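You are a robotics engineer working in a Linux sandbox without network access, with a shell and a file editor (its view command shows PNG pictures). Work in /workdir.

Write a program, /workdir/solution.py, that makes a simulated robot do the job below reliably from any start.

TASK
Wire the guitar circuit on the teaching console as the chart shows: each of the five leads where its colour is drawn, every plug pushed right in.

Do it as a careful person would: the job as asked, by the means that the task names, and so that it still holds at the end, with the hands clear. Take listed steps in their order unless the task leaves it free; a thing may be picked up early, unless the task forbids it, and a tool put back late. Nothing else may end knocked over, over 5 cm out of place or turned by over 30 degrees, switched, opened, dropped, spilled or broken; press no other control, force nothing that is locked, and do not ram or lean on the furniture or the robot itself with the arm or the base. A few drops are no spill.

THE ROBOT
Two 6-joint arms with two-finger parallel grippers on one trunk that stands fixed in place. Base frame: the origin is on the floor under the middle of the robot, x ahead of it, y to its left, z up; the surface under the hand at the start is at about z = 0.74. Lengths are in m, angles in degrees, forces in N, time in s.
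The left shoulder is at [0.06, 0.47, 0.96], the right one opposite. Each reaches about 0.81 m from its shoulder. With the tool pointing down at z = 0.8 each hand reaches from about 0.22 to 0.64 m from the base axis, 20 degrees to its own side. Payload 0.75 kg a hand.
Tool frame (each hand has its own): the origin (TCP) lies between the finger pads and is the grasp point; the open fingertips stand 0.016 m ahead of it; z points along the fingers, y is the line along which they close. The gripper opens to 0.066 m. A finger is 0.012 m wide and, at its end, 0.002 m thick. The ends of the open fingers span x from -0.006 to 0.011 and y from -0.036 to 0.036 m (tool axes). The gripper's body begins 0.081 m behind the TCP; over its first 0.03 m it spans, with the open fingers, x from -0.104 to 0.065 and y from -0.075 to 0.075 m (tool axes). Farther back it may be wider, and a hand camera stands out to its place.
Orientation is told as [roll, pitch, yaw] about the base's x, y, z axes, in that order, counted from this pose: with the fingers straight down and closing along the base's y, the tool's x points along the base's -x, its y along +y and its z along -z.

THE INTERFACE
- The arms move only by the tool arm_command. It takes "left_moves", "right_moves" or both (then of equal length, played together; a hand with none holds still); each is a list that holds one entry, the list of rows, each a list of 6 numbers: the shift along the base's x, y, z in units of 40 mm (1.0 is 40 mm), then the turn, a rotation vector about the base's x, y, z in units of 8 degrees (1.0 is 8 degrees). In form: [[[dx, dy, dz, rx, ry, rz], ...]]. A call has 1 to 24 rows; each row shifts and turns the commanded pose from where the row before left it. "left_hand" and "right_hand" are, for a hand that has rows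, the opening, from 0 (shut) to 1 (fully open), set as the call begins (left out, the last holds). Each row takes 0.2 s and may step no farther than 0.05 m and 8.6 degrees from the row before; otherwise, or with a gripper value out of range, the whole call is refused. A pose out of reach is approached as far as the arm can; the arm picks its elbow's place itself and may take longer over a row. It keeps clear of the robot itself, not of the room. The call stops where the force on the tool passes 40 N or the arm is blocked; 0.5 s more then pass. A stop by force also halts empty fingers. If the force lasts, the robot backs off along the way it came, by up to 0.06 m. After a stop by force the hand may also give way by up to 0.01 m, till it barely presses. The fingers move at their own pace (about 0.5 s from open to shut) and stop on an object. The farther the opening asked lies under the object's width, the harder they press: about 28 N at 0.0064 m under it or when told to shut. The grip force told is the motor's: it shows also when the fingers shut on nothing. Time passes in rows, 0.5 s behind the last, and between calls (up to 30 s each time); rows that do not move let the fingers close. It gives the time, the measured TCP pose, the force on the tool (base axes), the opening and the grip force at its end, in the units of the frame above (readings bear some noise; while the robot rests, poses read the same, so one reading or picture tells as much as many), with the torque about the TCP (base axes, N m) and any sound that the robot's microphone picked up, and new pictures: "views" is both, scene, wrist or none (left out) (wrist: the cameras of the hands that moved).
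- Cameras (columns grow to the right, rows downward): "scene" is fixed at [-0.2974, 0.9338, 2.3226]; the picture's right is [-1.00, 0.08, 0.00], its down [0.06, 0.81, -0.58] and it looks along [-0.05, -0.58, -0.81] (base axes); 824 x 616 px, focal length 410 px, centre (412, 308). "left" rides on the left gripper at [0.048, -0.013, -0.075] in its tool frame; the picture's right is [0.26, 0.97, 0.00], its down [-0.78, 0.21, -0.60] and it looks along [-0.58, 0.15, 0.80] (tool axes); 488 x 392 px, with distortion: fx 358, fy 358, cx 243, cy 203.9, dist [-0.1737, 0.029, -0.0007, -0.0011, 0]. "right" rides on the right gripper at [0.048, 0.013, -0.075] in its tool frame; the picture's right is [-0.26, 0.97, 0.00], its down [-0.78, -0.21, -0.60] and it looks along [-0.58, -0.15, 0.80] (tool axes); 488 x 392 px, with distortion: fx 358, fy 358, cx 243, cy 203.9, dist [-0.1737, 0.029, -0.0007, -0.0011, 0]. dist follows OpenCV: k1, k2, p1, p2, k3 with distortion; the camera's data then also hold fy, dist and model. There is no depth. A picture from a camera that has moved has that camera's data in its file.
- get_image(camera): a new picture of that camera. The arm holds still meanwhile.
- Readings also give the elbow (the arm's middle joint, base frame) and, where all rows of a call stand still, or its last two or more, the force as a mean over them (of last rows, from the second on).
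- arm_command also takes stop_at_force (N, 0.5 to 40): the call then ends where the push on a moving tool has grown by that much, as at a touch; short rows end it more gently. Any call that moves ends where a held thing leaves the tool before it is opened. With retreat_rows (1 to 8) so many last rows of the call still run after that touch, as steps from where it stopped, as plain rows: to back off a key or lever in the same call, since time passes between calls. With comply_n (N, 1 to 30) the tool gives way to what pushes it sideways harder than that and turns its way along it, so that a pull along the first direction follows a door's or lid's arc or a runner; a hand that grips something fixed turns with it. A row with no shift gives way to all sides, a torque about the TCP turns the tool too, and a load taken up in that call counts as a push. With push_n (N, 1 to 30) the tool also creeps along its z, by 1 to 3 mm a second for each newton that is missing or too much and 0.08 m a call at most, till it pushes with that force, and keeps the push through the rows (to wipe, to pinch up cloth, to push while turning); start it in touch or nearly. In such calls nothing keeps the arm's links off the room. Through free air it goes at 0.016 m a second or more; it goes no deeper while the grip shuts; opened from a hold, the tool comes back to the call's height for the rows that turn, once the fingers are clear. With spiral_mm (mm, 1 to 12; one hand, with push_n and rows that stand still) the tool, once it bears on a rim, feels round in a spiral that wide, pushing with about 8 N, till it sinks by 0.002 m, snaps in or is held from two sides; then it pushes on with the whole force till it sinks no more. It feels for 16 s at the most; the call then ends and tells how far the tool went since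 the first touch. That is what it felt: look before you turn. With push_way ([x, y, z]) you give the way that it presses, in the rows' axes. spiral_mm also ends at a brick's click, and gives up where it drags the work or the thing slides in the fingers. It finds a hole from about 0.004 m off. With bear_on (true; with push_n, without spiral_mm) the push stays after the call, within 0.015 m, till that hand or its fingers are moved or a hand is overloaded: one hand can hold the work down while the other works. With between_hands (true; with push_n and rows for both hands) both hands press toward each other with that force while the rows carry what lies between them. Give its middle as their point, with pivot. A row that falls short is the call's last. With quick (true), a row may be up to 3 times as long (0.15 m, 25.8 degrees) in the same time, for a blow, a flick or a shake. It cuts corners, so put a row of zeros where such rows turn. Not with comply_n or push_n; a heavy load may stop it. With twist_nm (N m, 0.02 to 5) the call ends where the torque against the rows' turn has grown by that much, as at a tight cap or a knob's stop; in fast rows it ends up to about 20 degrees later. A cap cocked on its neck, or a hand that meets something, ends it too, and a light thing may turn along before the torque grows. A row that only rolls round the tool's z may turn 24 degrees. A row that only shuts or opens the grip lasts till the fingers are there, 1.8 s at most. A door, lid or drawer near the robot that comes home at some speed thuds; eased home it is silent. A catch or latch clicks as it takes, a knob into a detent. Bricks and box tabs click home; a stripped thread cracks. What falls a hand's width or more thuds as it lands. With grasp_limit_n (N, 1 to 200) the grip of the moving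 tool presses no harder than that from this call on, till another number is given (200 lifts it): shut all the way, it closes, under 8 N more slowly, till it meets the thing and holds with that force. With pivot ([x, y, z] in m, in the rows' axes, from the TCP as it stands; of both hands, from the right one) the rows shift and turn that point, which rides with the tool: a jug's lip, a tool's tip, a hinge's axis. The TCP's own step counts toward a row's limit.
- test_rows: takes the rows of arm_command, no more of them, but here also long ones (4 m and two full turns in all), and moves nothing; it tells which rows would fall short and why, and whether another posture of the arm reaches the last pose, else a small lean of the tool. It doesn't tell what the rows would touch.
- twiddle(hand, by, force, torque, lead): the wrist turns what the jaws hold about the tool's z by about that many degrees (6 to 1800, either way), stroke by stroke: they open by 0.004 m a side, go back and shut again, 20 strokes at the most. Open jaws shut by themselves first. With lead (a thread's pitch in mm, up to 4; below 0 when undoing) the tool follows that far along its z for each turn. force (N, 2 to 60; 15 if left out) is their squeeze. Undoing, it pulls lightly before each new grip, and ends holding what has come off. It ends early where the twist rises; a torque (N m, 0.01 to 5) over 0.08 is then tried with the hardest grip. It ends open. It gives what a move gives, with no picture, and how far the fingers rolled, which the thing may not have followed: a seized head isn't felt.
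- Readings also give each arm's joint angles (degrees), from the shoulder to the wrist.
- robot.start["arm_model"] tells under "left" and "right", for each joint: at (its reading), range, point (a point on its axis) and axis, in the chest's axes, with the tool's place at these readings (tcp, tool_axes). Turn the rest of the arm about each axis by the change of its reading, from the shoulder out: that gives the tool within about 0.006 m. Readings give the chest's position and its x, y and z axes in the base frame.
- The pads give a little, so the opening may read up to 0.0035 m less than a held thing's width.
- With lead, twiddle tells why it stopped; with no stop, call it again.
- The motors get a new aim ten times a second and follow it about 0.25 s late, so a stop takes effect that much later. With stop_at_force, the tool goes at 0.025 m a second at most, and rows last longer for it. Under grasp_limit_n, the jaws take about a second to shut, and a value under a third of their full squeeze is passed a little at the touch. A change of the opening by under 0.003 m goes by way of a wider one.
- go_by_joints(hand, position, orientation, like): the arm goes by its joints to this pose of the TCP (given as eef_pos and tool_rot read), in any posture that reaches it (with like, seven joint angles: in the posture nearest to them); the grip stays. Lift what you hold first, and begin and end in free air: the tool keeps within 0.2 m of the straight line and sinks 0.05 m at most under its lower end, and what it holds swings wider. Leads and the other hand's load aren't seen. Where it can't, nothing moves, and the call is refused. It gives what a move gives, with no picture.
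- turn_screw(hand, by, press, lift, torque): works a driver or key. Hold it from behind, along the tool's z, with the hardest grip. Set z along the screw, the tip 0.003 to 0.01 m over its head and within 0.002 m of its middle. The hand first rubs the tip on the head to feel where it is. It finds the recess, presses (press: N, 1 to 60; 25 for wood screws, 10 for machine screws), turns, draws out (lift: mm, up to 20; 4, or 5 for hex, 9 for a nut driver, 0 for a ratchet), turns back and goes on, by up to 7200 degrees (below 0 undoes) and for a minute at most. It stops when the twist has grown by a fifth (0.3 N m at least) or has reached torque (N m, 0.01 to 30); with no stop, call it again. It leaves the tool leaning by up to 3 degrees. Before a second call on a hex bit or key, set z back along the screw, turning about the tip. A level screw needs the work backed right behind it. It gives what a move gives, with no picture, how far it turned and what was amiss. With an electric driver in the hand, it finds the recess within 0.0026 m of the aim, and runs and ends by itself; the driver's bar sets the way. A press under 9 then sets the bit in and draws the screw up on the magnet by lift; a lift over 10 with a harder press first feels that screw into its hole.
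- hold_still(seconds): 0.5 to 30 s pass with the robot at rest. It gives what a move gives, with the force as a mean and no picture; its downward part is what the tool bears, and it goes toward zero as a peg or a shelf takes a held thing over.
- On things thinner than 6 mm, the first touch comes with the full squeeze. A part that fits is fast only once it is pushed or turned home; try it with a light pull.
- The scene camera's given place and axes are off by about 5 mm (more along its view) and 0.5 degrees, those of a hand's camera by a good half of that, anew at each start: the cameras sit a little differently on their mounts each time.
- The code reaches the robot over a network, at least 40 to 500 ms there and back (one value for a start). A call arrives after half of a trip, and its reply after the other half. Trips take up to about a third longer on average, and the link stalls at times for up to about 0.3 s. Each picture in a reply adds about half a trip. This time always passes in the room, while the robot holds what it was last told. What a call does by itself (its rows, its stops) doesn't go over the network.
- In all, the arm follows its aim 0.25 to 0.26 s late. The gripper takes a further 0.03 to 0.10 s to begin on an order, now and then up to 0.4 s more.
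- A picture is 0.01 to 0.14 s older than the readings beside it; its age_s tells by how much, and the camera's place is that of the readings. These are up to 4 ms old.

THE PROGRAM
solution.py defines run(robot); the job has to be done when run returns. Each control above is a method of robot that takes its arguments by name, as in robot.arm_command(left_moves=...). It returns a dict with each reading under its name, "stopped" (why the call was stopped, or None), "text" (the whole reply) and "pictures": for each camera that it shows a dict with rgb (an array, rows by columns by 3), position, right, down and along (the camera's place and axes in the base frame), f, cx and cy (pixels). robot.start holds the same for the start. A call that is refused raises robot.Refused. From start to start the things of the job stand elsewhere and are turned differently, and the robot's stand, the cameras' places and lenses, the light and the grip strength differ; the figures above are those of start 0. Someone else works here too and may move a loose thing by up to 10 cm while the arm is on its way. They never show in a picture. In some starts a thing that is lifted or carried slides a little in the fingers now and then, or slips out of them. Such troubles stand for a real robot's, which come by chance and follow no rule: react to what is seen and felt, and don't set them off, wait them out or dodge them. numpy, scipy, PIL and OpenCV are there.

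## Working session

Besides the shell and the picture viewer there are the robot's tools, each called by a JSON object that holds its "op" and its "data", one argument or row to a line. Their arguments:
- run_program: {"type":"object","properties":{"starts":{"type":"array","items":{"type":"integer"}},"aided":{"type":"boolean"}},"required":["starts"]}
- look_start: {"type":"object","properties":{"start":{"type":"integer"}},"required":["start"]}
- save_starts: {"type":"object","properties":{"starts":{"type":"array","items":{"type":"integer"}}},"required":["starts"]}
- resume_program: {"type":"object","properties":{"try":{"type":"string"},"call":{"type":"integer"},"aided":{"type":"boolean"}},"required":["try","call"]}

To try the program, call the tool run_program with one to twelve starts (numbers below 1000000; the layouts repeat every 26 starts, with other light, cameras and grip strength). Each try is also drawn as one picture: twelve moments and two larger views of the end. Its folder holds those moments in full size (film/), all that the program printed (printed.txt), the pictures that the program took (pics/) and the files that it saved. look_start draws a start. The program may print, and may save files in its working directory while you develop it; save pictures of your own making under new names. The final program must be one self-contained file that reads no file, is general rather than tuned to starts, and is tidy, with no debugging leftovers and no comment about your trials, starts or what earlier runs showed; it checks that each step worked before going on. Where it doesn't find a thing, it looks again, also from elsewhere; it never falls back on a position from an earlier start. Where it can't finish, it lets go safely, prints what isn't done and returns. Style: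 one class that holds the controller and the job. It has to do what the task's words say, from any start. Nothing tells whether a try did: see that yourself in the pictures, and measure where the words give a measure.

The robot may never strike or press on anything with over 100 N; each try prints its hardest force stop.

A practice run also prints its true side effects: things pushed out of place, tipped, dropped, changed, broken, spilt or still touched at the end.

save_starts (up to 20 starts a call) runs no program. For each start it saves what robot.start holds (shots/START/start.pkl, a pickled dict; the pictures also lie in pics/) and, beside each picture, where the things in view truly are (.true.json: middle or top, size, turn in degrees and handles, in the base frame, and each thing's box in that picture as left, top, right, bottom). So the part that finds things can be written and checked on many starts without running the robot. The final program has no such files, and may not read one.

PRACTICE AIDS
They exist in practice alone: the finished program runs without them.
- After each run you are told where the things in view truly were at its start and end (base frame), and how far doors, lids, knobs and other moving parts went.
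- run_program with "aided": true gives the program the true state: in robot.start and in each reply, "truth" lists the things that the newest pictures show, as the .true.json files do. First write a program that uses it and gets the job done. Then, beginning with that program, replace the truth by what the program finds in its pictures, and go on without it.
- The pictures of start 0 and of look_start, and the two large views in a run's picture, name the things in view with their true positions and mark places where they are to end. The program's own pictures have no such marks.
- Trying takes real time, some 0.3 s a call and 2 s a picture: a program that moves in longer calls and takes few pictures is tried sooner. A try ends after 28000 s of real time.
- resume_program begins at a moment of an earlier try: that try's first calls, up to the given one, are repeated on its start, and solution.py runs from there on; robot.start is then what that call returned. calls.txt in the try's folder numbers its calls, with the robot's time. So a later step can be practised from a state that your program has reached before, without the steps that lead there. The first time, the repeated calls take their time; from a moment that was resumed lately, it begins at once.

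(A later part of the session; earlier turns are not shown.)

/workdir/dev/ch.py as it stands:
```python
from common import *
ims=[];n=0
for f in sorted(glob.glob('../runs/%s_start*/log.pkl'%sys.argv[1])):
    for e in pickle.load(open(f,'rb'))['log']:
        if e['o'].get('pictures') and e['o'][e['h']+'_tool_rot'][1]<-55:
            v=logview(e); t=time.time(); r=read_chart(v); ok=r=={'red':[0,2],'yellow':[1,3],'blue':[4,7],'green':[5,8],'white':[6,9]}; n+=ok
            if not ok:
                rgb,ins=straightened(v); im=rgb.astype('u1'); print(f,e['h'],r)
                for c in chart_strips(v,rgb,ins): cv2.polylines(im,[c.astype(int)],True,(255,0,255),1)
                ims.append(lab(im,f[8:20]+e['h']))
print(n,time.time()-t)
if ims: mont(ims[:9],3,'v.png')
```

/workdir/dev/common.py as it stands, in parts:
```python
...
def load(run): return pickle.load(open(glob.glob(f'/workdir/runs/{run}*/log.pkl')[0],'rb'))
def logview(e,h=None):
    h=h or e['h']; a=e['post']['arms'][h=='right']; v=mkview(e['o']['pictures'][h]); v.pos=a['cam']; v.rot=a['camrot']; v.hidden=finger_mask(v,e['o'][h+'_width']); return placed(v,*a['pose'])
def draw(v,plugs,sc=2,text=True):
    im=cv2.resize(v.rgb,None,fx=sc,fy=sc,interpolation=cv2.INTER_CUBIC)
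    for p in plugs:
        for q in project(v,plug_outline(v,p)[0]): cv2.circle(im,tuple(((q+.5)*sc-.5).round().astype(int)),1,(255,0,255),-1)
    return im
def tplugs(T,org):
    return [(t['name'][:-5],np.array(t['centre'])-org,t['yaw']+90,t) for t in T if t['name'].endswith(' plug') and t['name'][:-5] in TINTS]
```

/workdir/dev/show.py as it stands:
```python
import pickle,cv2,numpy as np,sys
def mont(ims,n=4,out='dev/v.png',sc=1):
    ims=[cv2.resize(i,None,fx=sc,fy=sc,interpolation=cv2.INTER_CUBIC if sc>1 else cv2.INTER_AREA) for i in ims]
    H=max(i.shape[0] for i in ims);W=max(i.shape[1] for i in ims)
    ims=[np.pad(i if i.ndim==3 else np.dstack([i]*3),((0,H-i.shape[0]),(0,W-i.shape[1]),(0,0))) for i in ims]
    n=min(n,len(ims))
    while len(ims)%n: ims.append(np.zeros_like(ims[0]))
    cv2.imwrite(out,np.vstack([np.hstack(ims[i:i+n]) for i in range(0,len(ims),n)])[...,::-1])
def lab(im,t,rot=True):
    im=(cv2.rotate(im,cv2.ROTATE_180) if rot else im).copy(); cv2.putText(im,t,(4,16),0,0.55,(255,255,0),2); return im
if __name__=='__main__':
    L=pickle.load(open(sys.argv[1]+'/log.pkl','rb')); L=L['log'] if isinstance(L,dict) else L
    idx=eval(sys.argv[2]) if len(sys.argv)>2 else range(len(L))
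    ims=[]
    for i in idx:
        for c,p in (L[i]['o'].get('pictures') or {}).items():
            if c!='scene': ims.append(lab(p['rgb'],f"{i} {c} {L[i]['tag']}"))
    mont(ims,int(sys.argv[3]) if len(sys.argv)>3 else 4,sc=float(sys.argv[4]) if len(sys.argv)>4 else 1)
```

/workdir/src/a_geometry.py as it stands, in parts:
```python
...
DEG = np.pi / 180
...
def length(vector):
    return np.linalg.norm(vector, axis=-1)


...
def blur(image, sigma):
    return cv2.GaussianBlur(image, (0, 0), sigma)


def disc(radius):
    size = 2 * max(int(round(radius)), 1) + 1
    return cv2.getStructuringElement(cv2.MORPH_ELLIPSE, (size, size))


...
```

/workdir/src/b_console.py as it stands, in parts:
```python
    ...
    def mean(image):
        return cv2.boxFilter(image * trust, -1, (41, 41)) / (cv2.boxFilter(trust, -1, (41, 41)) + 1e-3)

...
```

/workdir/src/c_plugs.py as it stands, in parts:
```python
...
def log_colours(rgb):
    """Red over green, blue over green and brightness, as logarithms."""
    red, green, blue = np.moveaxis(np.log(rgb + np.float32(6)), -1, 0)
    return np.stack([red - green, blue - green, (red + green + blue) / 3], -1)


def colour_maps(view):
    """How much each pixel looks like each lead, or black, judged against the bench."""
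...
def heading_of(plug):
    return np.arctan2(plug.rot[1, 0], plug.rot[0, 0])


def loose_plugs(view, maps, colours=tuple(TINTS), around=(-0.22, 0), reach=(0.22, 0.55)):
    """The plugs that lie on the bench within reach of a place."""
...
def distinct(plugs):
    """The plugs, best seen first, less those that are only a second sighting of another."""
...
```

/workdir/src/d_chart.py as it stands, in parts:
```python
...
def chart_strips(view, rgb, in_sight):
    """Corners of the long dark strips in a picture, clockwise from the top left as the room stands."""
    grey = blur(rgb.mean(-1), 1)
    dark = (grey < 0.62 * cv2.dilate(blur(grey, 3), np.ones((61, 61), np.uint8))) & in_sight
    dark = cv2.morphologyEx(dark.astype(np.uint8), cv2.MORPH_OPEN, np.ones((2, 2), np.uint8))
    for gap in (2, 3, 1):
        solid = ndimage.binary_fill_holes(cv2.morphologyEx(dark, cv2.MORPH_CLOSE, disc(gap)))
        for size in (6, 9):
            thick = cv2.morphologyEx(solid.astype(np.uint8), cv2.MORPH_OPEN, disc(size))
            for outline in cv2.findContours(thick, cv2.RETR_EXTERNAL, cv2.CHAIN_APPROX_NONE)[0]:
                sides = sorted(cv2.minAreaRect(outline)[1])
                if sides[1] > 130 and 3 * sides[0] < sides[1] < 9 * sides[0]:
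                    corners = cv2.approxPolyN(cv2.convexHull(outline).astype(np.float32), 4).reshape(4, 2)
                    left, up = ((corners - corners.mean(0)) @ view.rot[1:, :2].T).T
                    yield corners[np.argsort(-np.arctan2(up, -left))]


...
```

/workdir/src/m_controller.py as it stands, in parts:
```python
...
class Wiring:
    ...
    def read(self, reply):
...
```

View /workdir/dev/v.png

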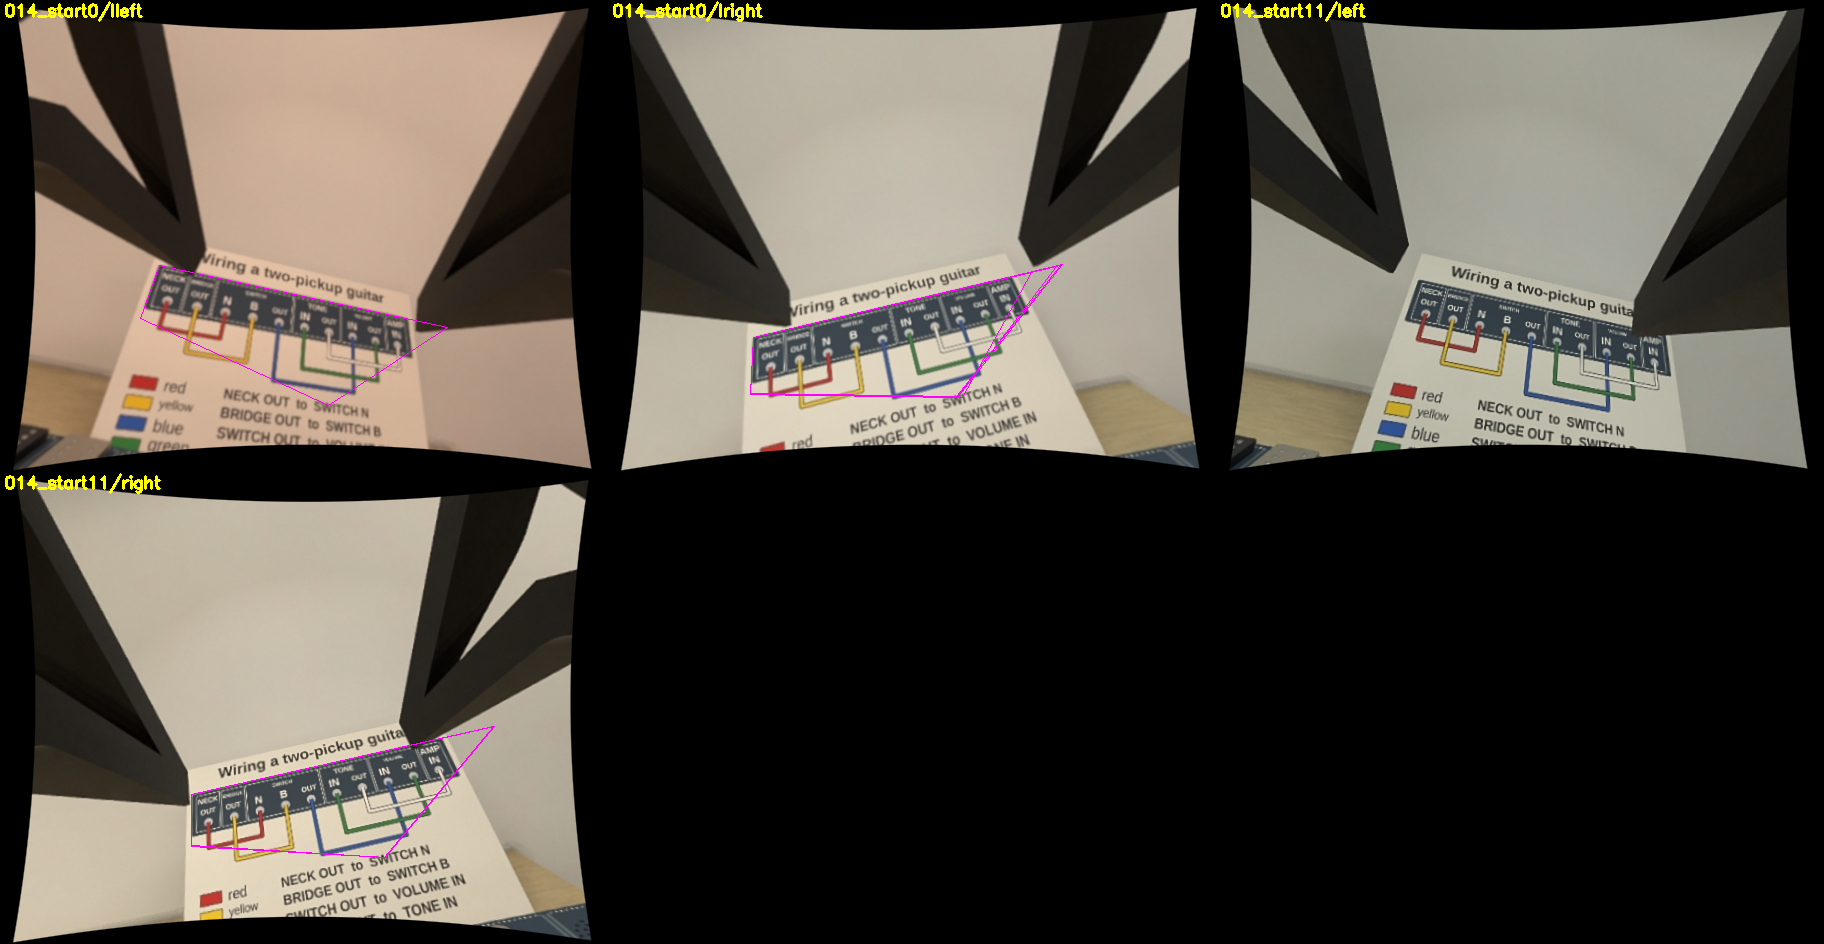

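{"op": "run_program", "data": {
  "starts": [1,2,3,4,5,6,7,8,9,12,13,14],
  "aided": true
}}

```text
start 1: the program ran to its end; ended at 22 s after 6 calls; force stops 0; side effects: none; picture: runs/015_start1/film.png
truly, at the start (base frame, m): red lead middle [0.282, -0.102, 0.743]; red plug middle [0.38, -0.011, 0.746], turned -59.0 degrees; red plug middle [0.408, -0.057, 0.746], turned -59.0 degrees; yellow lead middle [0.276, 0.085, 0.743]; yellow plug middle [0.397, 0.142, 0.746], turned -77.0 degrees; yellow plug middle [0.41, 0.089, 0.746], turned -77.0 degrees; blue lead middle [0.289, -0.184, 0.743]; blue plug middle [0.408, -0.122, 0.746], turned -74.0 degrees; blue plug middle [0.423, -0.174, 0.746], turned -74.0 degrees; green lead middle [0.299, -0.459, 0.744]; green plug middle [0.424, -0.417, 0.746], turned -83.0 degrees; green plug middle [0.434, -0.466, 0.746], turned -84.0 degrees; white lead middle [0.312, -0.407, 0.744]; white plug middle [0.407, -0.31, 0.746], turned -56.0 degrees; white plug middle [0.434, -0.358, 0.747], turned -56.0 degrees
truly, at the end (base frame, m): red lead middle [0.282, -0.102, 0.743]; red plug middle [0.38, -0.011, 0.746], turned -59.0 degrees; red plug middle [0.408, -0.057, 0.746], turned -59.0 degrees; yellow lead middle [0.276, 0.085, 0.743]; yellow plug middle [0.397, 0.142, 0.746], turned -77.0 degrees; yellow plug middle [0.41, 0.089, 0.746], turned -77.0 degrees; blue lead middle [0.289, -0.184, 0.743]; green lead middle [0.299, -0.459, 0.744]; white lead middle [0.312, -0.407, 0.744]; knurled brass nut middle [0.435, 0.44, 0.745], turned -90.0 degrees; hand rest middle [0.432, 0.555, 0.745], turned 0.0 degrees
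1 loc True 1 [ 494.64 -157.5   739.57] 35

start 2: the program ran to its end; ended at 23 s after 6 calls; force stops 0; side effects: none; picture: runs/015_start2/film.png
truly, at the start (base frame, m): red lead middle [0.284, 0.099, 0.743]; red plug middle [0.418, 0.1, 0.746], turned -101.0 degrees; red plug middle [0.408, 0.047, 0.746], turned -101.0 degrees; yellow lead middle [0.326, 0.228, 0.743]; yellow plug middle [0.457, 0.201, 0.746], turned -113.0 degrees; yellow plug middle [0.436, 0.152, 0.746], turned -113.0 degrees; blue lead middle [0.352, -0.03, 0.743]; blue plug middle [0.485, -0.016, 0.746], turned -96.0 degrees; blue plug middle [0.48, -0.07, 0.746], turned -96.0 degrees; green lead middle [0.339, -0.243, 0.745]; green plug middle [0.47, -0.271, 0.747], turned -115.0 degrees; green plug middle [0.448, -0.32, 0.746], turned -113.0 degrees; white lead middle [0.33, -0.21, 0.745]; white plug middle [0.429, -0.121, 0.746], turned -60.0 degrees; white plug middle [0.457, -0.168, 0.746], turned -62.0 degrees
truly, at the end (base frame, m): red lead middle [0.284, 0.099, 0.743]; red plug middle [0.418, 0.1, 0.746], turned -101.0 degrees; red plug middle [0.408, 0.047, 0.746], turned -101.0 degrees; yellow lead middle [0.326, 0.228, 0.743]; yellow plug middle [0.457, 0.201, 0.746], turned -113.0 degrees; yellow plug middle [0.436, 0.152, 0.746], turned -113.0 degrees; blue lead middle [0.352, -0.03, 0.743]; blue plug middle [0.485, -0.016, 0.746], turned -96.0 degrees; blue plug middle [0.48, -0.07, 0.746], turned -96.0 degrees; green lead middle [0.339, -0.243, 0.745]; green plug middle [0.47, -0.271, 0.747], turned -115.0 degrees; green plug middle [0.448, -0.32, 0.746], turned -113.0 degrees; white lead middle [0.33, -0.21, 0.745]; white plug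 middle [0.429, -0.121, 0.746], turned -60.0 degrees; white plug middle [0.457, -0.168, 0.746], turned -62.0 degrees; knurled brass nut middle [0.485, 0.54, 0.745], turned -90.0 degrees
1 loc False 1 loc False [545.83 -59.26 740.26] 35

start 3: the program ran to its end; ended at 22 s after 6 calls; force stops 0; side effects: none; picture: runs/015_start3/film.png
truly, at the start (base frame, m): red lead middle [0.272, -0.002, 0.744]; red plug middle [0.398, 0.057, 0.746], turned -74.0 degrees; red plug middle [0.399, 0.004, 0.746], turned -72.0 degrees; yellow lead middle [0.314, 0.234, 0.743]; yellow plug middle [0.443, 0.197, 0.746], turned -118.0 degrees; yellow plug middle [0.418, 0.149, 0.746], turned -118.0 degrees; blue lead middle [0.273, -0.07, 0.744]; blue plug middle [0.393, -0.043, 0.747], turned -94.0 degrees; blue plug middle [0.413, -0.093, 0.746], turned -89.0 degrees; green lead middle [0.276, -0.226, 0.744]; green plug middle [0.403, -0.263, 0.747], turned -115.0 degrees; green plug middle [0.38, -0.311, 0.746], turned -116.0 degrees; white lead middle [0.312, -0.2, 0.744]; white plug middle [0.436, -0.147, 0.746], turned -79.0 degrees; white plug middle [0.445, -0.2, 0.746], turned -80.0 degrees
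truly, at the end (base frame, m): red lead middle [0.272, -0.002, 0.744]; red plug middle [0.398, 0.057, 0.746], turned -74.0 degrees; red plug middle [0.399, 0.004, 0.746], turned -72.0 degrees; yellow lead middle [0.314, 0.234, 0.743]; blue lead middle [0.273, -0.07, 0.744]; blue plug middle [0.393, -0.043, 0.747], turned -94.0 degrees; blue plug middle [0.413, -0.093, 0.746], turned -89.0 degrees; green lead middle [0.276, -0.226, 0.744]; green plug middle [0.403, -0.263, 0.747], turned -115.0 degrees; white lead middle [0.312, -0.2, 0.744]; white plug middle [0.436, -0.147, 0.746], turned -79.0 degrees; white plug middle [0.445, -0.2, 0.746], turned -80.0 degrees; knurled brass nut middle [0.485, 0.54, 0.745], turned -90.0 degrees; hand rest middle [0.482, 0.655, 0.745], turned 0.0 degrees
1 loc True 1 [540.94 -60.53 739.98] 31

start 4: the program ran to its end; ended at 27 s after 6 calls; force stops 0; side effects: none; picture: runs/015_start4/film.png
truly, at the start (base frame, m): red lead middle [0.269, 0.134, 0.743]; red plug middle [0.402, 0.121, 0.746], turned -108.0 degrees; red plug middle [0.386, 0.07, 0.746], turned -107.0 degrees; yellow lead middle [0.286, 0.244, 0.743]; yellow plug middle [0.413, 0.282, 0.746], turned -83.0 degrees; yellow plug middle [0.42, 0.227, 0.746], turned -93.0 degrees; blue lead middle [0.268, -0.011, 0.743]; blue plug middle [0.397, 0.026, 0.746], turned -86.0 degrees; blue plug middle [0.401, -0.028, 0.746], turned -86.0 degrees; green lead middle [0.313, -0.342, 0.742]; green plug middle [0.405, -0.246, 0.746], turned -55.0 degrees; green plug middle [0.436, -0.29, 0.746], turned -55.0 degrees; white lead middle [0.305, -0.104, 0.743]; white plug middle [0.439, -0.103, 0.746], turned -101.0 degrees; white plug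 middle [0.429, -0.156, 0.746], turned -101.0 degrees
truly, at the end (base frame, m): red lead middle [0.269, 0.134, 0.743]; red plug middle [0.402, 0.121, 0.746], turned -108.0 degrees; red plug middle [0.386, 0.07, 0.746], turned -107.0 degrees; yellow lead middle [0.286, 0.244, 0.743]; yellow plug middle [0.413, 0.282, 0.746], turned -83.0 degrees; yellow plug middle [0.42, 0.227, 0.746], turned -93.0 degrees; blue lead middle [0.268, -0.011, 0.743]; blue plug middle [0.397, 0.026, 0.746], turned -86.0 degrees; blue plug middle [0.401, -0.028, 0.746], turned -86.0 degrees; white lead middle [0.305, -0.104, 0.743]; white plug middle [0.439, -0.103, 0.746], turned -101.0 degrees; knurled brass nut middle [0.435, 0.59, 0.745], turned -90.0 degrees
1 loc True 1 [494.12  -7.1  740.09] 40

start 5: the program ran to its end; ended at 24 s after 6 calls; force stops 0; side effects: none; picture: runs/015_start5/film.png
truly, at the start (base frame, m): red lead middle [0.312, -0.081, 0.744]; red plug middle [0.438, -0.021, 0.746], turned -76.0 degrees; red plug middle [0.439, -0.074, 0.746], turned -73.0 degrees; yellow lead middle [0.295, 0.101, 0.743]; yellow plug middle [0.427, 0.083, 0.746], turned -110.0 degrees; yellow plug middle [0.409, 0.032, 0.746], turned -110.0 degrees; blue lead middle [0.274, -0.152, 0.744]; blue plug middle [0.397, -0.128, 0.747], turned -94.0 degrees; blue plug middle [0.412, -0.175, 0.746], turned -90.0 degrees; green lead middle [0.326, -0.407, 0.743]; green plug middle [0.444, -0.344, 0.746], turned -73.0 degrees; green plug middle [0.46, -0.396, 0.746], turned -73.0 degrees; white plug middle [0.411, -0.222, 0.746], turned -95.0 degrees; white plug middle [0.407, -0.276, 0.746], turned -95.0 degrees
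truly, at the end (base frame, m): red lead middle [0.312, -0.081, 0.744]; yellow lead middle [0.295, 0.101, 0.743]; yellow plug middle [0.427, 0.083, 0.746], turned -110.0 degrees; green lead middle [0.326, -0.407, 0.743]; green plug middle [0.444, -0.344, 0.746], turned -73.0 degrees; green plug middle [0.46, -0.396, 0.746], turned -73.0 degrees; white plug middle [0.407, -0.276, 0.746], turned -95.0 degrees; knurled brass nut middle [0.485, 0.44, 0.745], turned -90.0 degrees; hand rest middle [0.482, 0.555, 0.745], turned 0.0 degrees; wiring chart middle [0.788, -0.199, 0.873], turned -94.0 degrees
1 loc True 1 [ 542.03 -161.24  739.8 ] 35

start 6: the program ran to its end; ended at 23 s after 6 calls; force stops 0; side effects: none; picture: runs/015_start6/film.png
truly, at the start (base frame, m): red lead middle [0.315, 0.129, 0.744]; red plug middle [0.432, 0.187, 0.746], turned -81.0 degrees; red plug middle [0.454, 0.123, 0.747], turned -83.0 degrees; yellow lead middle [0.324, 0.237, 0.743]; yellow plug middle [0.455, 0.276, 0.746], turned -83.0 degrees; yellow plug middle [0.454, 0.221, 0.746], turned -89.0 degrees; blue lead middle [0.338, 0.11, 0.759]; blue plug middle [0.454, 0.063, 0.747], turned -137.0 degrees; blue plug middle [0.442, 0.025, 0.746], turned -4.0 degrees; green lead middle [0.338, -0.247, 0.743]; green plug middle [0.451, -0.175, 0.746], turned -69.0 degrees; green plug middle [0.47, -0.225, 0.746], turned -69.0 degrees; white lead middle [0.319, -0.074, 0.743]; white plug middle [0.45, -0.049, 0.746], turned -91.0 degrees; white plug middle [0.449, -0.103, 0.746], turned -91.0 degrees
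truly, at the end (base frame, m): red lead middle [0.315, 0.129, 0.744]; red plug middle [0.432, 0.187, 0.746], turned -81.0 degrees; red plug middle [0.454, 0.123, 0.747], turned -83.0 degrees; yellow lead middle [0.324, 0.237, 0.743]; yellow plug middle [0.455, 0.276, 0.746], turned -83.0 degrees; yellow plug middle [0.454, 0.221, 0.746], turned -89.0 degrees; blue lead middle [0.338, 0.11, 0.759]; white lead middle [0.319, -0.074, 0.743]; knurled brass nut middle [0.485, 0.64, 0.745], turned -90.0 degrees
1 loc True 1 [542.36  38.78 739.57] 35

start 7: the program ran to its end; ended at 23 s after 6 calls; force stops 0; side effects: none; picture: runs/015_start7/film.png
truly, at the start (base frame, m): red lead middle [0.331, 0.075, 0.743]; red plug middle [0.46, 0.107, 0.746], turned -88.0 degrees; red plug middle [0.463, 0.053, 0.746], turned -88.0 degrees; yellow lead middle [0.316, 0.193, 0.743]; yellow plug middle [0.448, 0.213, 0.746], turned -93.0 degrees; yellow plug middle [0.445, 0.16, 0.746], turned -93.0 degrees; blue lead middle [0.342, -0.129, 0.745]; blue plug middle [0.444, -0.03, 0.746], turned -54.0 degrees; blue plug middle [0.459, -0.085, 0.746], turned -53.0 degrees; green lead middle [0.283, -0.204, 0.746]; green plug middle [0.395, -0.257, 0.747], turned -135.0 degrees; green plug middle [0.379, -0.308, 0.746], turned -127.0 degrees; white lead middle [0.316, -0.147, 0.746]; white plug middle [0.452, -0.138, 0.747], turned -98.0 degrees; white plug middle [0.439, -0.19, 0.746], turned -98.0 degrees
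truly, at the end (base frame, m): red lead middle [0.331, 0.075, 0.743]; red plug middle [0.46, 0.107, 0.746], turned -88.0 degrees; red plug middle [0.463, 0.053, 0.746], turned -88.0 degrees; yellow lead middle [0.316, 0.193, 0.743]; yellow plug middle [0.448, 0.213, 0.746], turned -93.0 degrees; yellow plug middle [0.445, 0.16, 0.746], turned -93.0 degrees; blue lead middle [0.342, -0.129, 0.745]; blue plug middle [0.444, -0.03, 0.746], turned -54.0 degrees; blue plug middle [0.459, -0.085, 0.746], turned -53.0 degrees; green lead middle [0.283, -0.204, 0.746]; green plug middle [0.395, -0.257, 0.747], turned -135.0 degrees; green plug middle [0.379, -0.308, 0.746], turned -127.0 degrees; white lead middle [0.316, -0.147, 0.746]; white plug middle [0.452, -0.138, 0.747], turned -98.0 degrees; white plug middle [0.439, -0.19, 0.746], turned -98.0 degrees; wiring chart middle [0.774, -0.012, 0.873], turned -90.0 degrees
1 loc True 1 [544.79 -58.06 740.39] 29

start 8: the program ran to its end; ended at 24 s after 6 calls; force stops 0; side effects: none; picture: runs/015_start8/film.png
truly, at the start (base frame, m): red lead middle [0.341, 0.01, 0.744]; red plug middle [0.473, -0.012, 0.746], turned -109.0 degrees; red plug middle [0.454, -0.06, 0.747], turned -109.0 degrees; yellow lead middle [0.273, 0.125, 0.743]; yellow plug middle [0.405, 0.103, 0.746], turned -111.0 degrees; yellow plug middle [0.386, 0.052, 0.746], turned -111.0 degrees; blue lead middle [0.34, -0.064, 0.744]; blue plug middle [0.454, -0.119, 0.746], turned -130.0 degrees; blue plug middle [0.435, -0.166, 0.746], turned -127.0 degrees; green lead middle [0.355, -0.458, 0.743]; green plug middle [0.459, -0.374, 0.746], turned -63.0 degrees; green plug middle [0.484, -0.422, 0.746], turned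 -63.0 degrees; white lead middle [0.357, -0.268, 0.743]; white plug middle [0.486, -0.233, 0.746], turned -87.0 degrees; white plug middle [0.489, -0.287, 0.746], turned -87.0 degrees
truly, at the end (base frame, m): red lead middle [0.341, 0.01, 0.744]; blue lead middle [0.34, -0.064, 0.744]; green lead middle [0.355, -0.458, 0.743]; white lead middle [0.357, -0.268, 0.743]; hand rest middle [0.482, 0.555, 0.745], turned 0.0 degrees
1 loc True 1 [ 543.24 -157.34  740.22] 30

start 9: the program ran to its end; ended at 24 s after 6 calls; force stops 0; side effects: none; picture: runs/015_start9/film.png
truly, at the start (base frame, m): red lead middle [0.286, -0.022, 0.743]; red plug middle [0.417, 0.007, 0.746], turned -89.0 degrees; red plug middle [0.418, -0.047, 0.746], turned -89.0 degrees; yellow lead middle [0.286, 0.099, 0.743]; yellow plug middle [0.419, 0.113, 0.746], turned -95.0 degrees; yellow plug middle [0.414, 0.06, 0.746], turned -95.0 degrees; blue lead middle [0.306, -0.149, 0.743]; blue plug middle [0.439, -0.137, 0.746], turned -96.0 degrees; blue plug middle [0.433, -0.19, 0.746], turned -96.0 degrees; green lead middle [0.312, -0.479, 0.742]; green plug middle [0.401, -0.379, 0.746], turned -53.0 degrees; green plug middle [0.433, -0.422, 0.746], turned -53.0 degrees; white lead middle [0.33, -0.324, 0.743]; white plug middle [0.441, -0.25, 0.746], turned -68.0 degrees; white plug middle [0.461, -0.3, 0.746], turned -68.0 degrees
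truly, at the end (base frame, m): red lead middle [0.286, -0.022, 0.743]; red plug middle [0.417, 0.007, 0.746], turned -89.0 degrees; red plug middle [0.418, -0.047, 0.746], turned -89.0 degrees; yellow lead middle [0.286, 0.099, 0.743]; yellow plug middle [0.419, 0.113, 0.746], turned -95.0 degrees; yellow plug middle [0.414, 0.06, 0.746], turned -95.0 degrees; blue lead middle [0.306, -0.149, 0.743]; blue plug middle [0.439, -0.137, 0.746], turned -96.0 degrees; blue plug middle [0.433, -0.19, 0.746], turned -96.0 degrees; green plug middle [0.401, -0.379, 0.746], turned -53.0 degrees; green plug middle [0.433, -0.422, 0.746], turned -53.0 degrees; white lead middle [0.33, -0.324, 0.743]; white plug middle [0.441, -0.25, 0.746], turned -68.0 degrees; white plug middle [0.461, -0.3, 0.746], turned -68.0 degrees; knurled brass nut middle [0.485, 0.44, 0.745], turned -90.0 degrees; hand rest middle [0.482, 0.555, 0.745], turned 0.0 degrees
1 loc True 1 [ 541.27 -155.01  739.91] 38

start 12: the program ran to its end; ended at 24 s after 6 calls; force stops 0; side effects: none; picture: runs/015_start12/film.png
truly, at the start (base frame, m): red lead middle [0.29, 0.103, 0.743]; red plug middle [0.42, 0.073, 0.746], turned -115.0 degrees; red plug middle [0.397, 0.024, 0.746], turned -115.0 degrees; yellow lead middle [0.344, 0.215, 0.743]; yellow plug middle [0.47, 0.259, 0.746], turned -83.0 degrees; yellow plug middle [0.477, 0.205, 0.746], turned -83.0 degrees; blue lead middle [0.354, -0.032, 0.743]; blue plug middle [0.482, 0.008, 0.746], turned -84.0 degrees; blue plug middle [0.487, -0.046, 0.746], turned -84.0 degrees; green lead middle [0.319, -0.327, 0.743]; green plug middle [0.443, -0.276, 0.746], turned -79.0 degrees; green plug middle [0.453, -0.329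, 0.746], turned -79.0 degrees; white lead middle [0.337, -0.205, 0.743]; white plug middle [0.443, -0.124, 0.746], turned -65.0 degrees; white plug middle [0.467, -0.173, 0.746], turned -65.0 degrees
truly, at the end (base frame, m): red lead middle [0.29, 0.103, 0.743]; red plug middle [0.42, 0.073, 0.746], turned -115.0 degrees; red plug middle [0.397, 0.024, 0.746], turned -115.0 degrees; yellow lead middle [0.344, 0.215, 0.743]; blue lead middle [0.354, -0.032, 0.743]; blue plug middle [0.482, 0.008, 0.746], turned -84.0 degrees; blue plug middle [0.487, -0.046, 0.746], turned -84.0 degrees; green lead middle [0.319, -0.327, 0.743]; white lead middle [0.337, -0.205, 0.743]; white plug middle [0.443, -0.124, 0.746], turned -65.0 degrees; white plug middle [0.467, -0.173, 0.746], turned -65.0 degrees; knurled brass nut middle [0.485, 0.54, 0.745], turned -90.0 degrees; hand rest middle [0.482, 0.655, 0.745], turned 0.0 degrees
1 loc False 1 loc False [543.94 -59.12 740.61] 31

start 13: the program ran to its end; ended at 25 s after 6 calls; force stops 0; side effects: none; picture: runs/015_start13/film.png
truly, at the start (base frame, m): red lead middle [0.355, 0.054, 0.743]; red plug middle [0.485, 0.084, 0.746], turned -89.0 degrees; red plug middle [0.486, 0.03, 0.746], turned -89.0 degrees; yellow lead middle [0.329, 0.261, 0.743]; yellow plug middle [0.462, 0.25, 0.746], turned -106.0 degrees; yellow plug middle [0.447, 0.198, 0.746], turned -106.0 degrees; blue lead middle [0.314, -0.039, 0.744]; blue plug middle [0.453, -0.021, 0.746], turned -90.0 degrees; blue plug middle [0.436, -0.076, 0.746], turned -95.0 degrees; green lead middle [0.349, -0.362, 0.743]; green plug middle [0.474, -0.314, 0.746], turned -80.0 degrees; green plug middle [0.483, -0.367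, 0.746], turned -80.0 degrees; white lead middle [0.307, -0.091, 0.744]; white plug middle [0.418, -0.133, 0.747], turned -127.0 degrees; white plug middle [0.419, -0.18, 0.746], turned -123.0 degrees
truly, at the end (base frame, m): red lead middle [0.355, 0.054, 0.743]; red plug middle [0.485, 0.084, 0.746], turned -89.0 degrees; red plug middle [0.486, 0.03, 0.746], turned -89.0 degrees; yellow lead middle [0.329, 0.261, 0.743]; yellow plug middle [0.462, 0.25, 0.746], turned -106.0 degrees; blue lead middle [0.314, -0.039, 0.744]; blue plug middle [0.453, -0.021, 0.746], turned -90.0 degrees; green lead middle [0.349, -0.362, 0.743]; green plug middle [0.474, -0.314, 0.746], turned -80.0 degrees; white lead middle [0.307, -0.091, 0.744]; white plug middle [0.418, -0.133, 0.747], turned -127.0 degrees; white plug middle [0.419, -0.18, 0.746], turned -123.0 degrees; knurled brass nut middle [0.485, 0.54, 0.745], turned -90.0 degrees; hand rest middle [0.482, 0.655, 0.745], turned 0.0 degrees
1 loc True 1 [542.92 -54.7  739.18] 32

start 14: the program ran to its end; ended at 22 s after 6 calls; force stops 0; side effects: none; picture: runs/015_start14/film.png
truly, at the start (base frame, m): red lead middle [0.335, 0.111, 0.743]; red plug middle [0.463, 0.073, 0.746], turned -118.0 degrees; red plug middle [0.438, 0.025, 0.746], turned -118.0 degrees; yellow lead middle [0.328, 0.227, 0.743]; yellow plug middle [0.462, 0.216, 0.746], turned -106.0 degrees; yellow plug middle [0.447, 0.164, 0.746], turned -106.0 degrees; blue lead middle [0.299, -0.074, 0.743]; blue plug middle [0.432, -0.057, 0.746], turned -94.0 degrees; blue plug middle [0.428, -0.111, 0.746], turned -94.0 degrees; green lead middle [0.351, -0.343, 0.743]; green plug middle [0.477, -0.3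, 0.746], turned -83.0 degrees; green plug middle [0.484, -0.353, 0.746], turned -83.0 degrees; white lead middle [0.324, -0.166, 0.743]; white plug middle [0.457, -0.163, 0.746], turned -100.0 degrees; white plug middle [0.448, -0.216, 0.746], turned -100.0 degrees
truly, at the end (base frame, m): red lead middle [0.335, 0.111, 0.743]; red plug middle [0.463, 0.073, 0.746], turned -118.0 degrees; red plug middle [0.438, 0.025, 0.746], turned -118.0 degrees; yellow lead middle [0.328, 0.227, 0.743]; yellow plug middle [0.462, 0.216, 0.746], turned -106.0 degrees; yellow plug middle [0.447, 0.164, 0.746], turned -106.0 degrees; green lead middle [0.351, -0.343, 0.743]; green plug middle [0.477, -0.3, 0.746], turned -83.0 degrees; green plug middle [0.484, -0.353, 0.746], turned -83.0 degrees; white lead middle [0.324, -0.166, 0.743]; white plug middle [0.457, -0.163, 0.746], turned -100.0 degrees; white plug middle [0.448, -0.216, 0.746], turned -100.0 degrees; knurled brass nut middle [0.485, 0.54, 0.745], turned -90.0 degrees; hand rest middle [0.482, 0.655, 0.745], turned 0.0 degrees
1 loc True 1 [542.12 -58.4  739.74] 34
```

```bash
cd /workdir; python3 - <<'E'
p='/workdir/src/d_chart.py'; s=open(p).read()
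a=s.index("    grey = blur(rgb.mean(-1), 1)"); b=s.index("            for outline in")
s=s[:a]+'''    logs = log_colours(blur(rgb, 0.7))
    paper = blur(cv2.dilate(blur(logs[..., 2], 3), np.ones((61, 61), np.uint8)), 5)
    lit = in_sight & (logs[..., 2] > paper - 0.2)
    tint = length(logs[..., :2] - np.median(logs[lit, :2], axis=0))
    dark = ((logs[..., 2] < paper - 0.5) & (tint < 0.5) & in_sight).astype(np.uint8)
    dark = cv2.morphologyEx(dark, cv2.MORPH_OPEN, disc(1))
    for gap in (3, 4, 2):
        solid = cv2.morphologyEx(dark, cv2.MORPH_CLOSE, disc(gap))
        holes, _ = ndimage.label(solid == 0)
        solid[np.bincount(holes.ravel())[holes] < 250] = 1
        for size in (4, 6):
            thick = cv2.morphologyEx(solid, cv2.MORPH_OPEN, disc(size))
'''+s[b:]
open(p,'w').write(s)
E
cd dev; python3 ch.py '01[45]'
cat > p2.py <<'E'
from common import *
ims=[];bs=[]
for f in sorted(glob.glob('../runs/015_start*/log.pkl')):
    D=pickle.load(open(f,'rb')); P=[];T={};ii=[]
    for e in D['log']:
        if e['o'].get('pictures') and e['o'][e['h']+'_tool_rot'][1]>-55:
            v=logview(e); Q=loose_plugs(v,colour_maps(v)); P+=Q; ii.append(lab(draw(v,Q,1),f[12:20])); org=np.r_[np.round((e['post']['belief'][:2]+.01)/.05)*.05-.01,.74]
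            for c,p,hd,t in tplugs(e['o']['truth'],org): T[c,round(p[1],2)]=(p,hd)
    P=distinct(P); er=[]
    for q in P:
        c=q.pos+q.rot[:,0]*.011; d=[(length(c-p),p,hd) for (k,_),(p,hd) in T.items() if k==q.colour]; d=min(d,key=lambda z:z[0]); er.append(np.r_[(c-d[1])[:2]*1e3,(heading_of(q)/DEG-d[2]+90)%180-90,q.barrel,q.sleeve])
    er=np.array(er); print(f[8:20],len(P),'mean',er[:,:3].mean(0),'max',np.abs(er[:,:3]).max(0),'min',er[:,3:].min(0))
    if len(P)!=10 or len(ims)<4: ims+=ii
mont(ims[:12],4,'w.png',1)
E
python3 p2.py
```

```text
28 0.14103984832763672
015_start1/l 9 mean [1.77 0.59 0.64] max [2.3  2.24 2.36] min [0.83 0.42]
015_start12/ 9 mean [ 1.91  0.08 -0.02] max [3.43 1.03 2.97] min [0.54 0.31]
015_start13/ 10 mean [ 1.55 -0.65 -0.72] max [2.37 3.11 7.03] min [0.54 0.47]
015_start14/ 10 mean [ 1.38 -0.09 -0.14] max [2.32 0.72 1.68] min [0.67 0.5 ]
015_start2/l 9 mean [ 1.96  0.09 -0.15] max [3.03 2.36 0.95] min [0.76 0.4 ]
015_start3/l 9 mean [1.27 0.38 0.23] max [2.4  1.21 2.17] min [0.66 0.36]
015_start4/l 9 mean [ 1.29 -0.35 -0.82] max [2.86 4.06 7.93] min [0.61 0.44]
015_start5/l 10 mean [ 1.69 -0.67 -1.13] max [3.21 4.53 9.48] min [0.49 0.38]
015_start6/l 10 mean [2.07 0.59 8.64] max [ 3.93  3.52 56.6 ] min [0.49 0.29]
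015_start7/l 11 mean [-4.18  1.49 -0.74] max [57.1  15.58 10.19] min [0.36 0.3 ]
015_start8/l 10 mean [ 1.9   0.08 -0.32] max [4.06 0.89 1.08] min [0.82 0.34]
015_start9/l 10 mean [1.69 0.64 0.19] max [2.87 1.54 3.03] min [0.77 0.37]
```

View /workdir/dev/v.png

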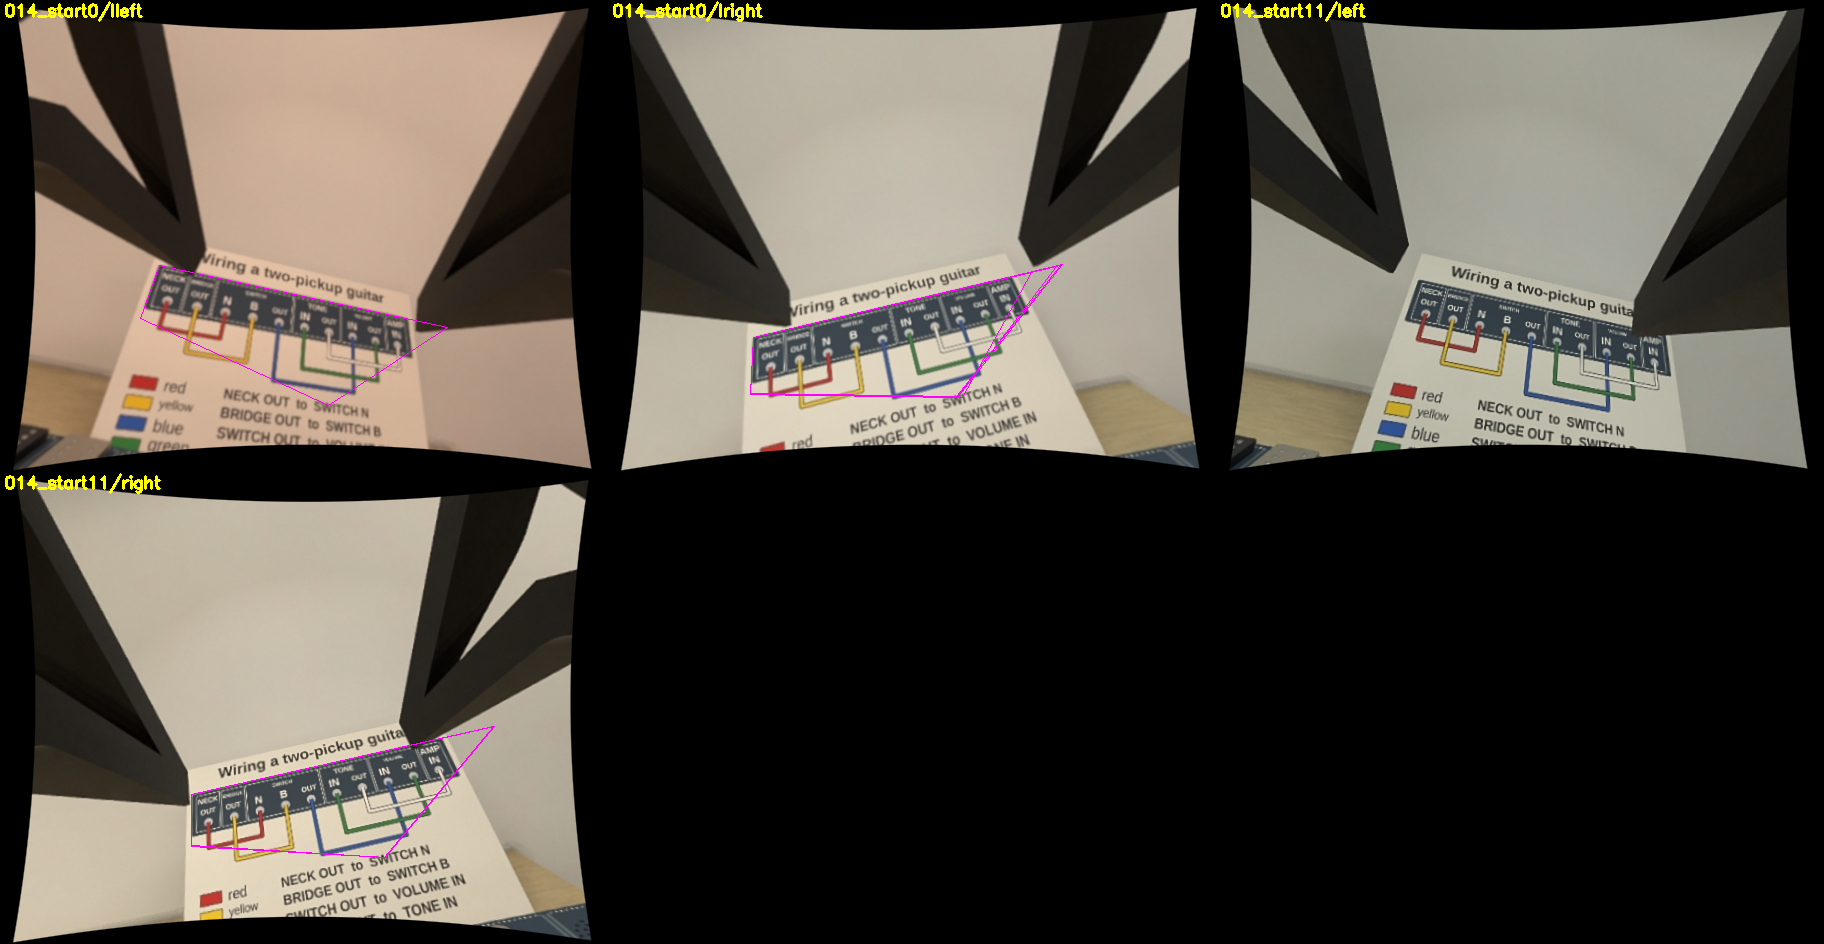

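View /workdir/dev/w.png

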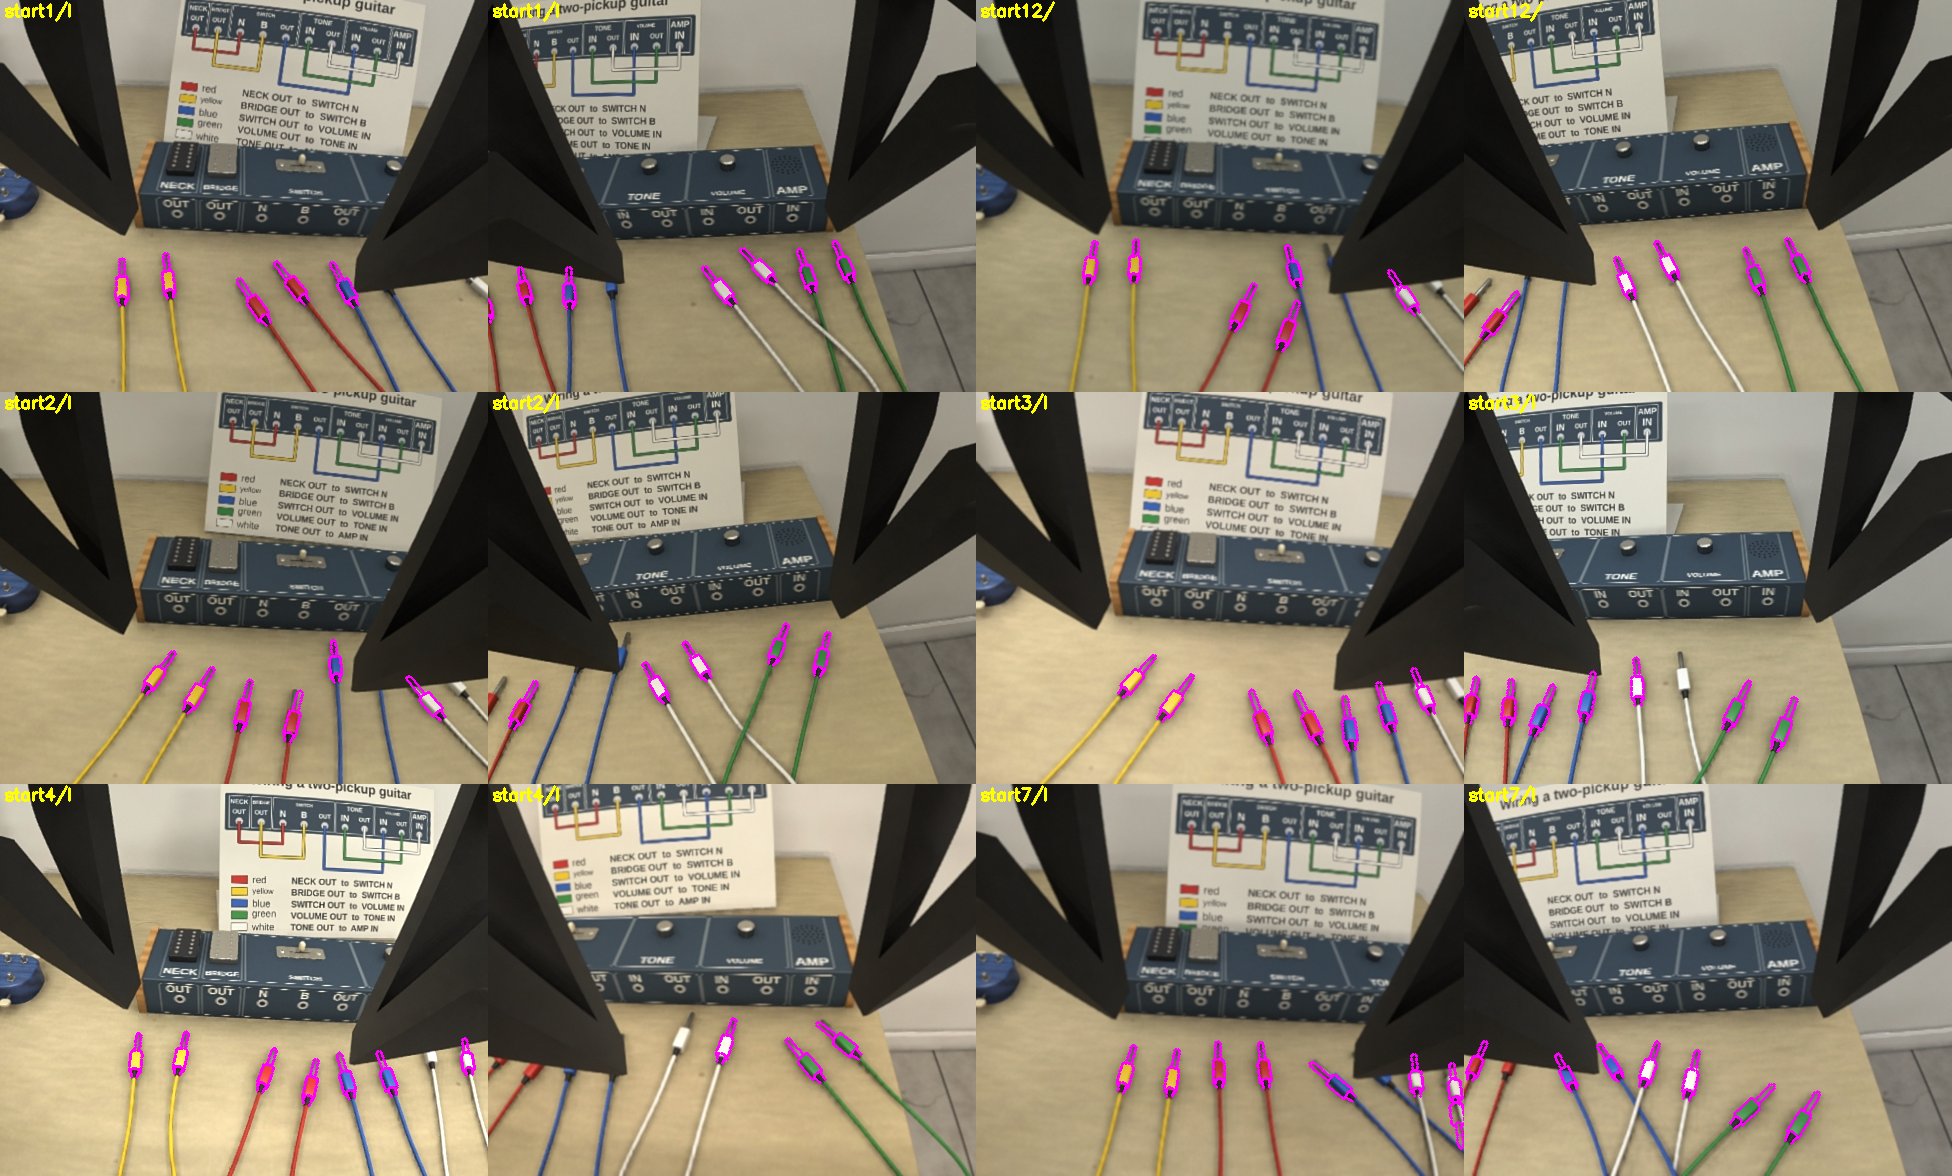

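```bash
cd /workdir/dev; cat > p3.py <<'E'
from common import *
ims=[]
for s in(3,4):
    e=[e for e in load(f'015_start{s}/')['log'] if e['h']=='right' and e['o'].get('pictures')][0]
    v=logview(e); m=colour_maps(v); f0=fit_plug; got=[]
    def fit_plug(*a,**k):
        p=f0(*a,**k); got.append(p); return p
    loose_plugs(v,m,['white']); fit_plug=f0
    for p in got: print(s,p.pos*1e3,round(heading_of(p)/DEG),round(p.barrel,2),round(p.sleeve,2))
    ims+=[lab(draw(v,got,1),''),lab(np.dstack([m['white'],m['black'],m['blue']]).__mul__(255).astype('u1'),'')]
mont(ims,4,'v.png',1)
E
python3 p3.py
```

```text
Traceback (most recent call last):
  File "/workdir/dev/p3.py", line 4, in <module>
    e=[e for e in load(f'015_start{s}/')['log'] if e['h']=='right' and e['o'].get('pictures')][0]
                  ~~~~^^^^^^^^^^^^^^^^^^
  File "/workdir/dev/common.py", line 11, in load
    def load(run): return pickle.load(open(glob.glob(f'/workdir/runs/{run}*/log.pkl')[0],'rb'))
                                           ~~~~~~~~~~~~~~~~~~~~~~~~~~~~~~~~~~~~~~~~~~^^^
IndexError: list index out of range
```

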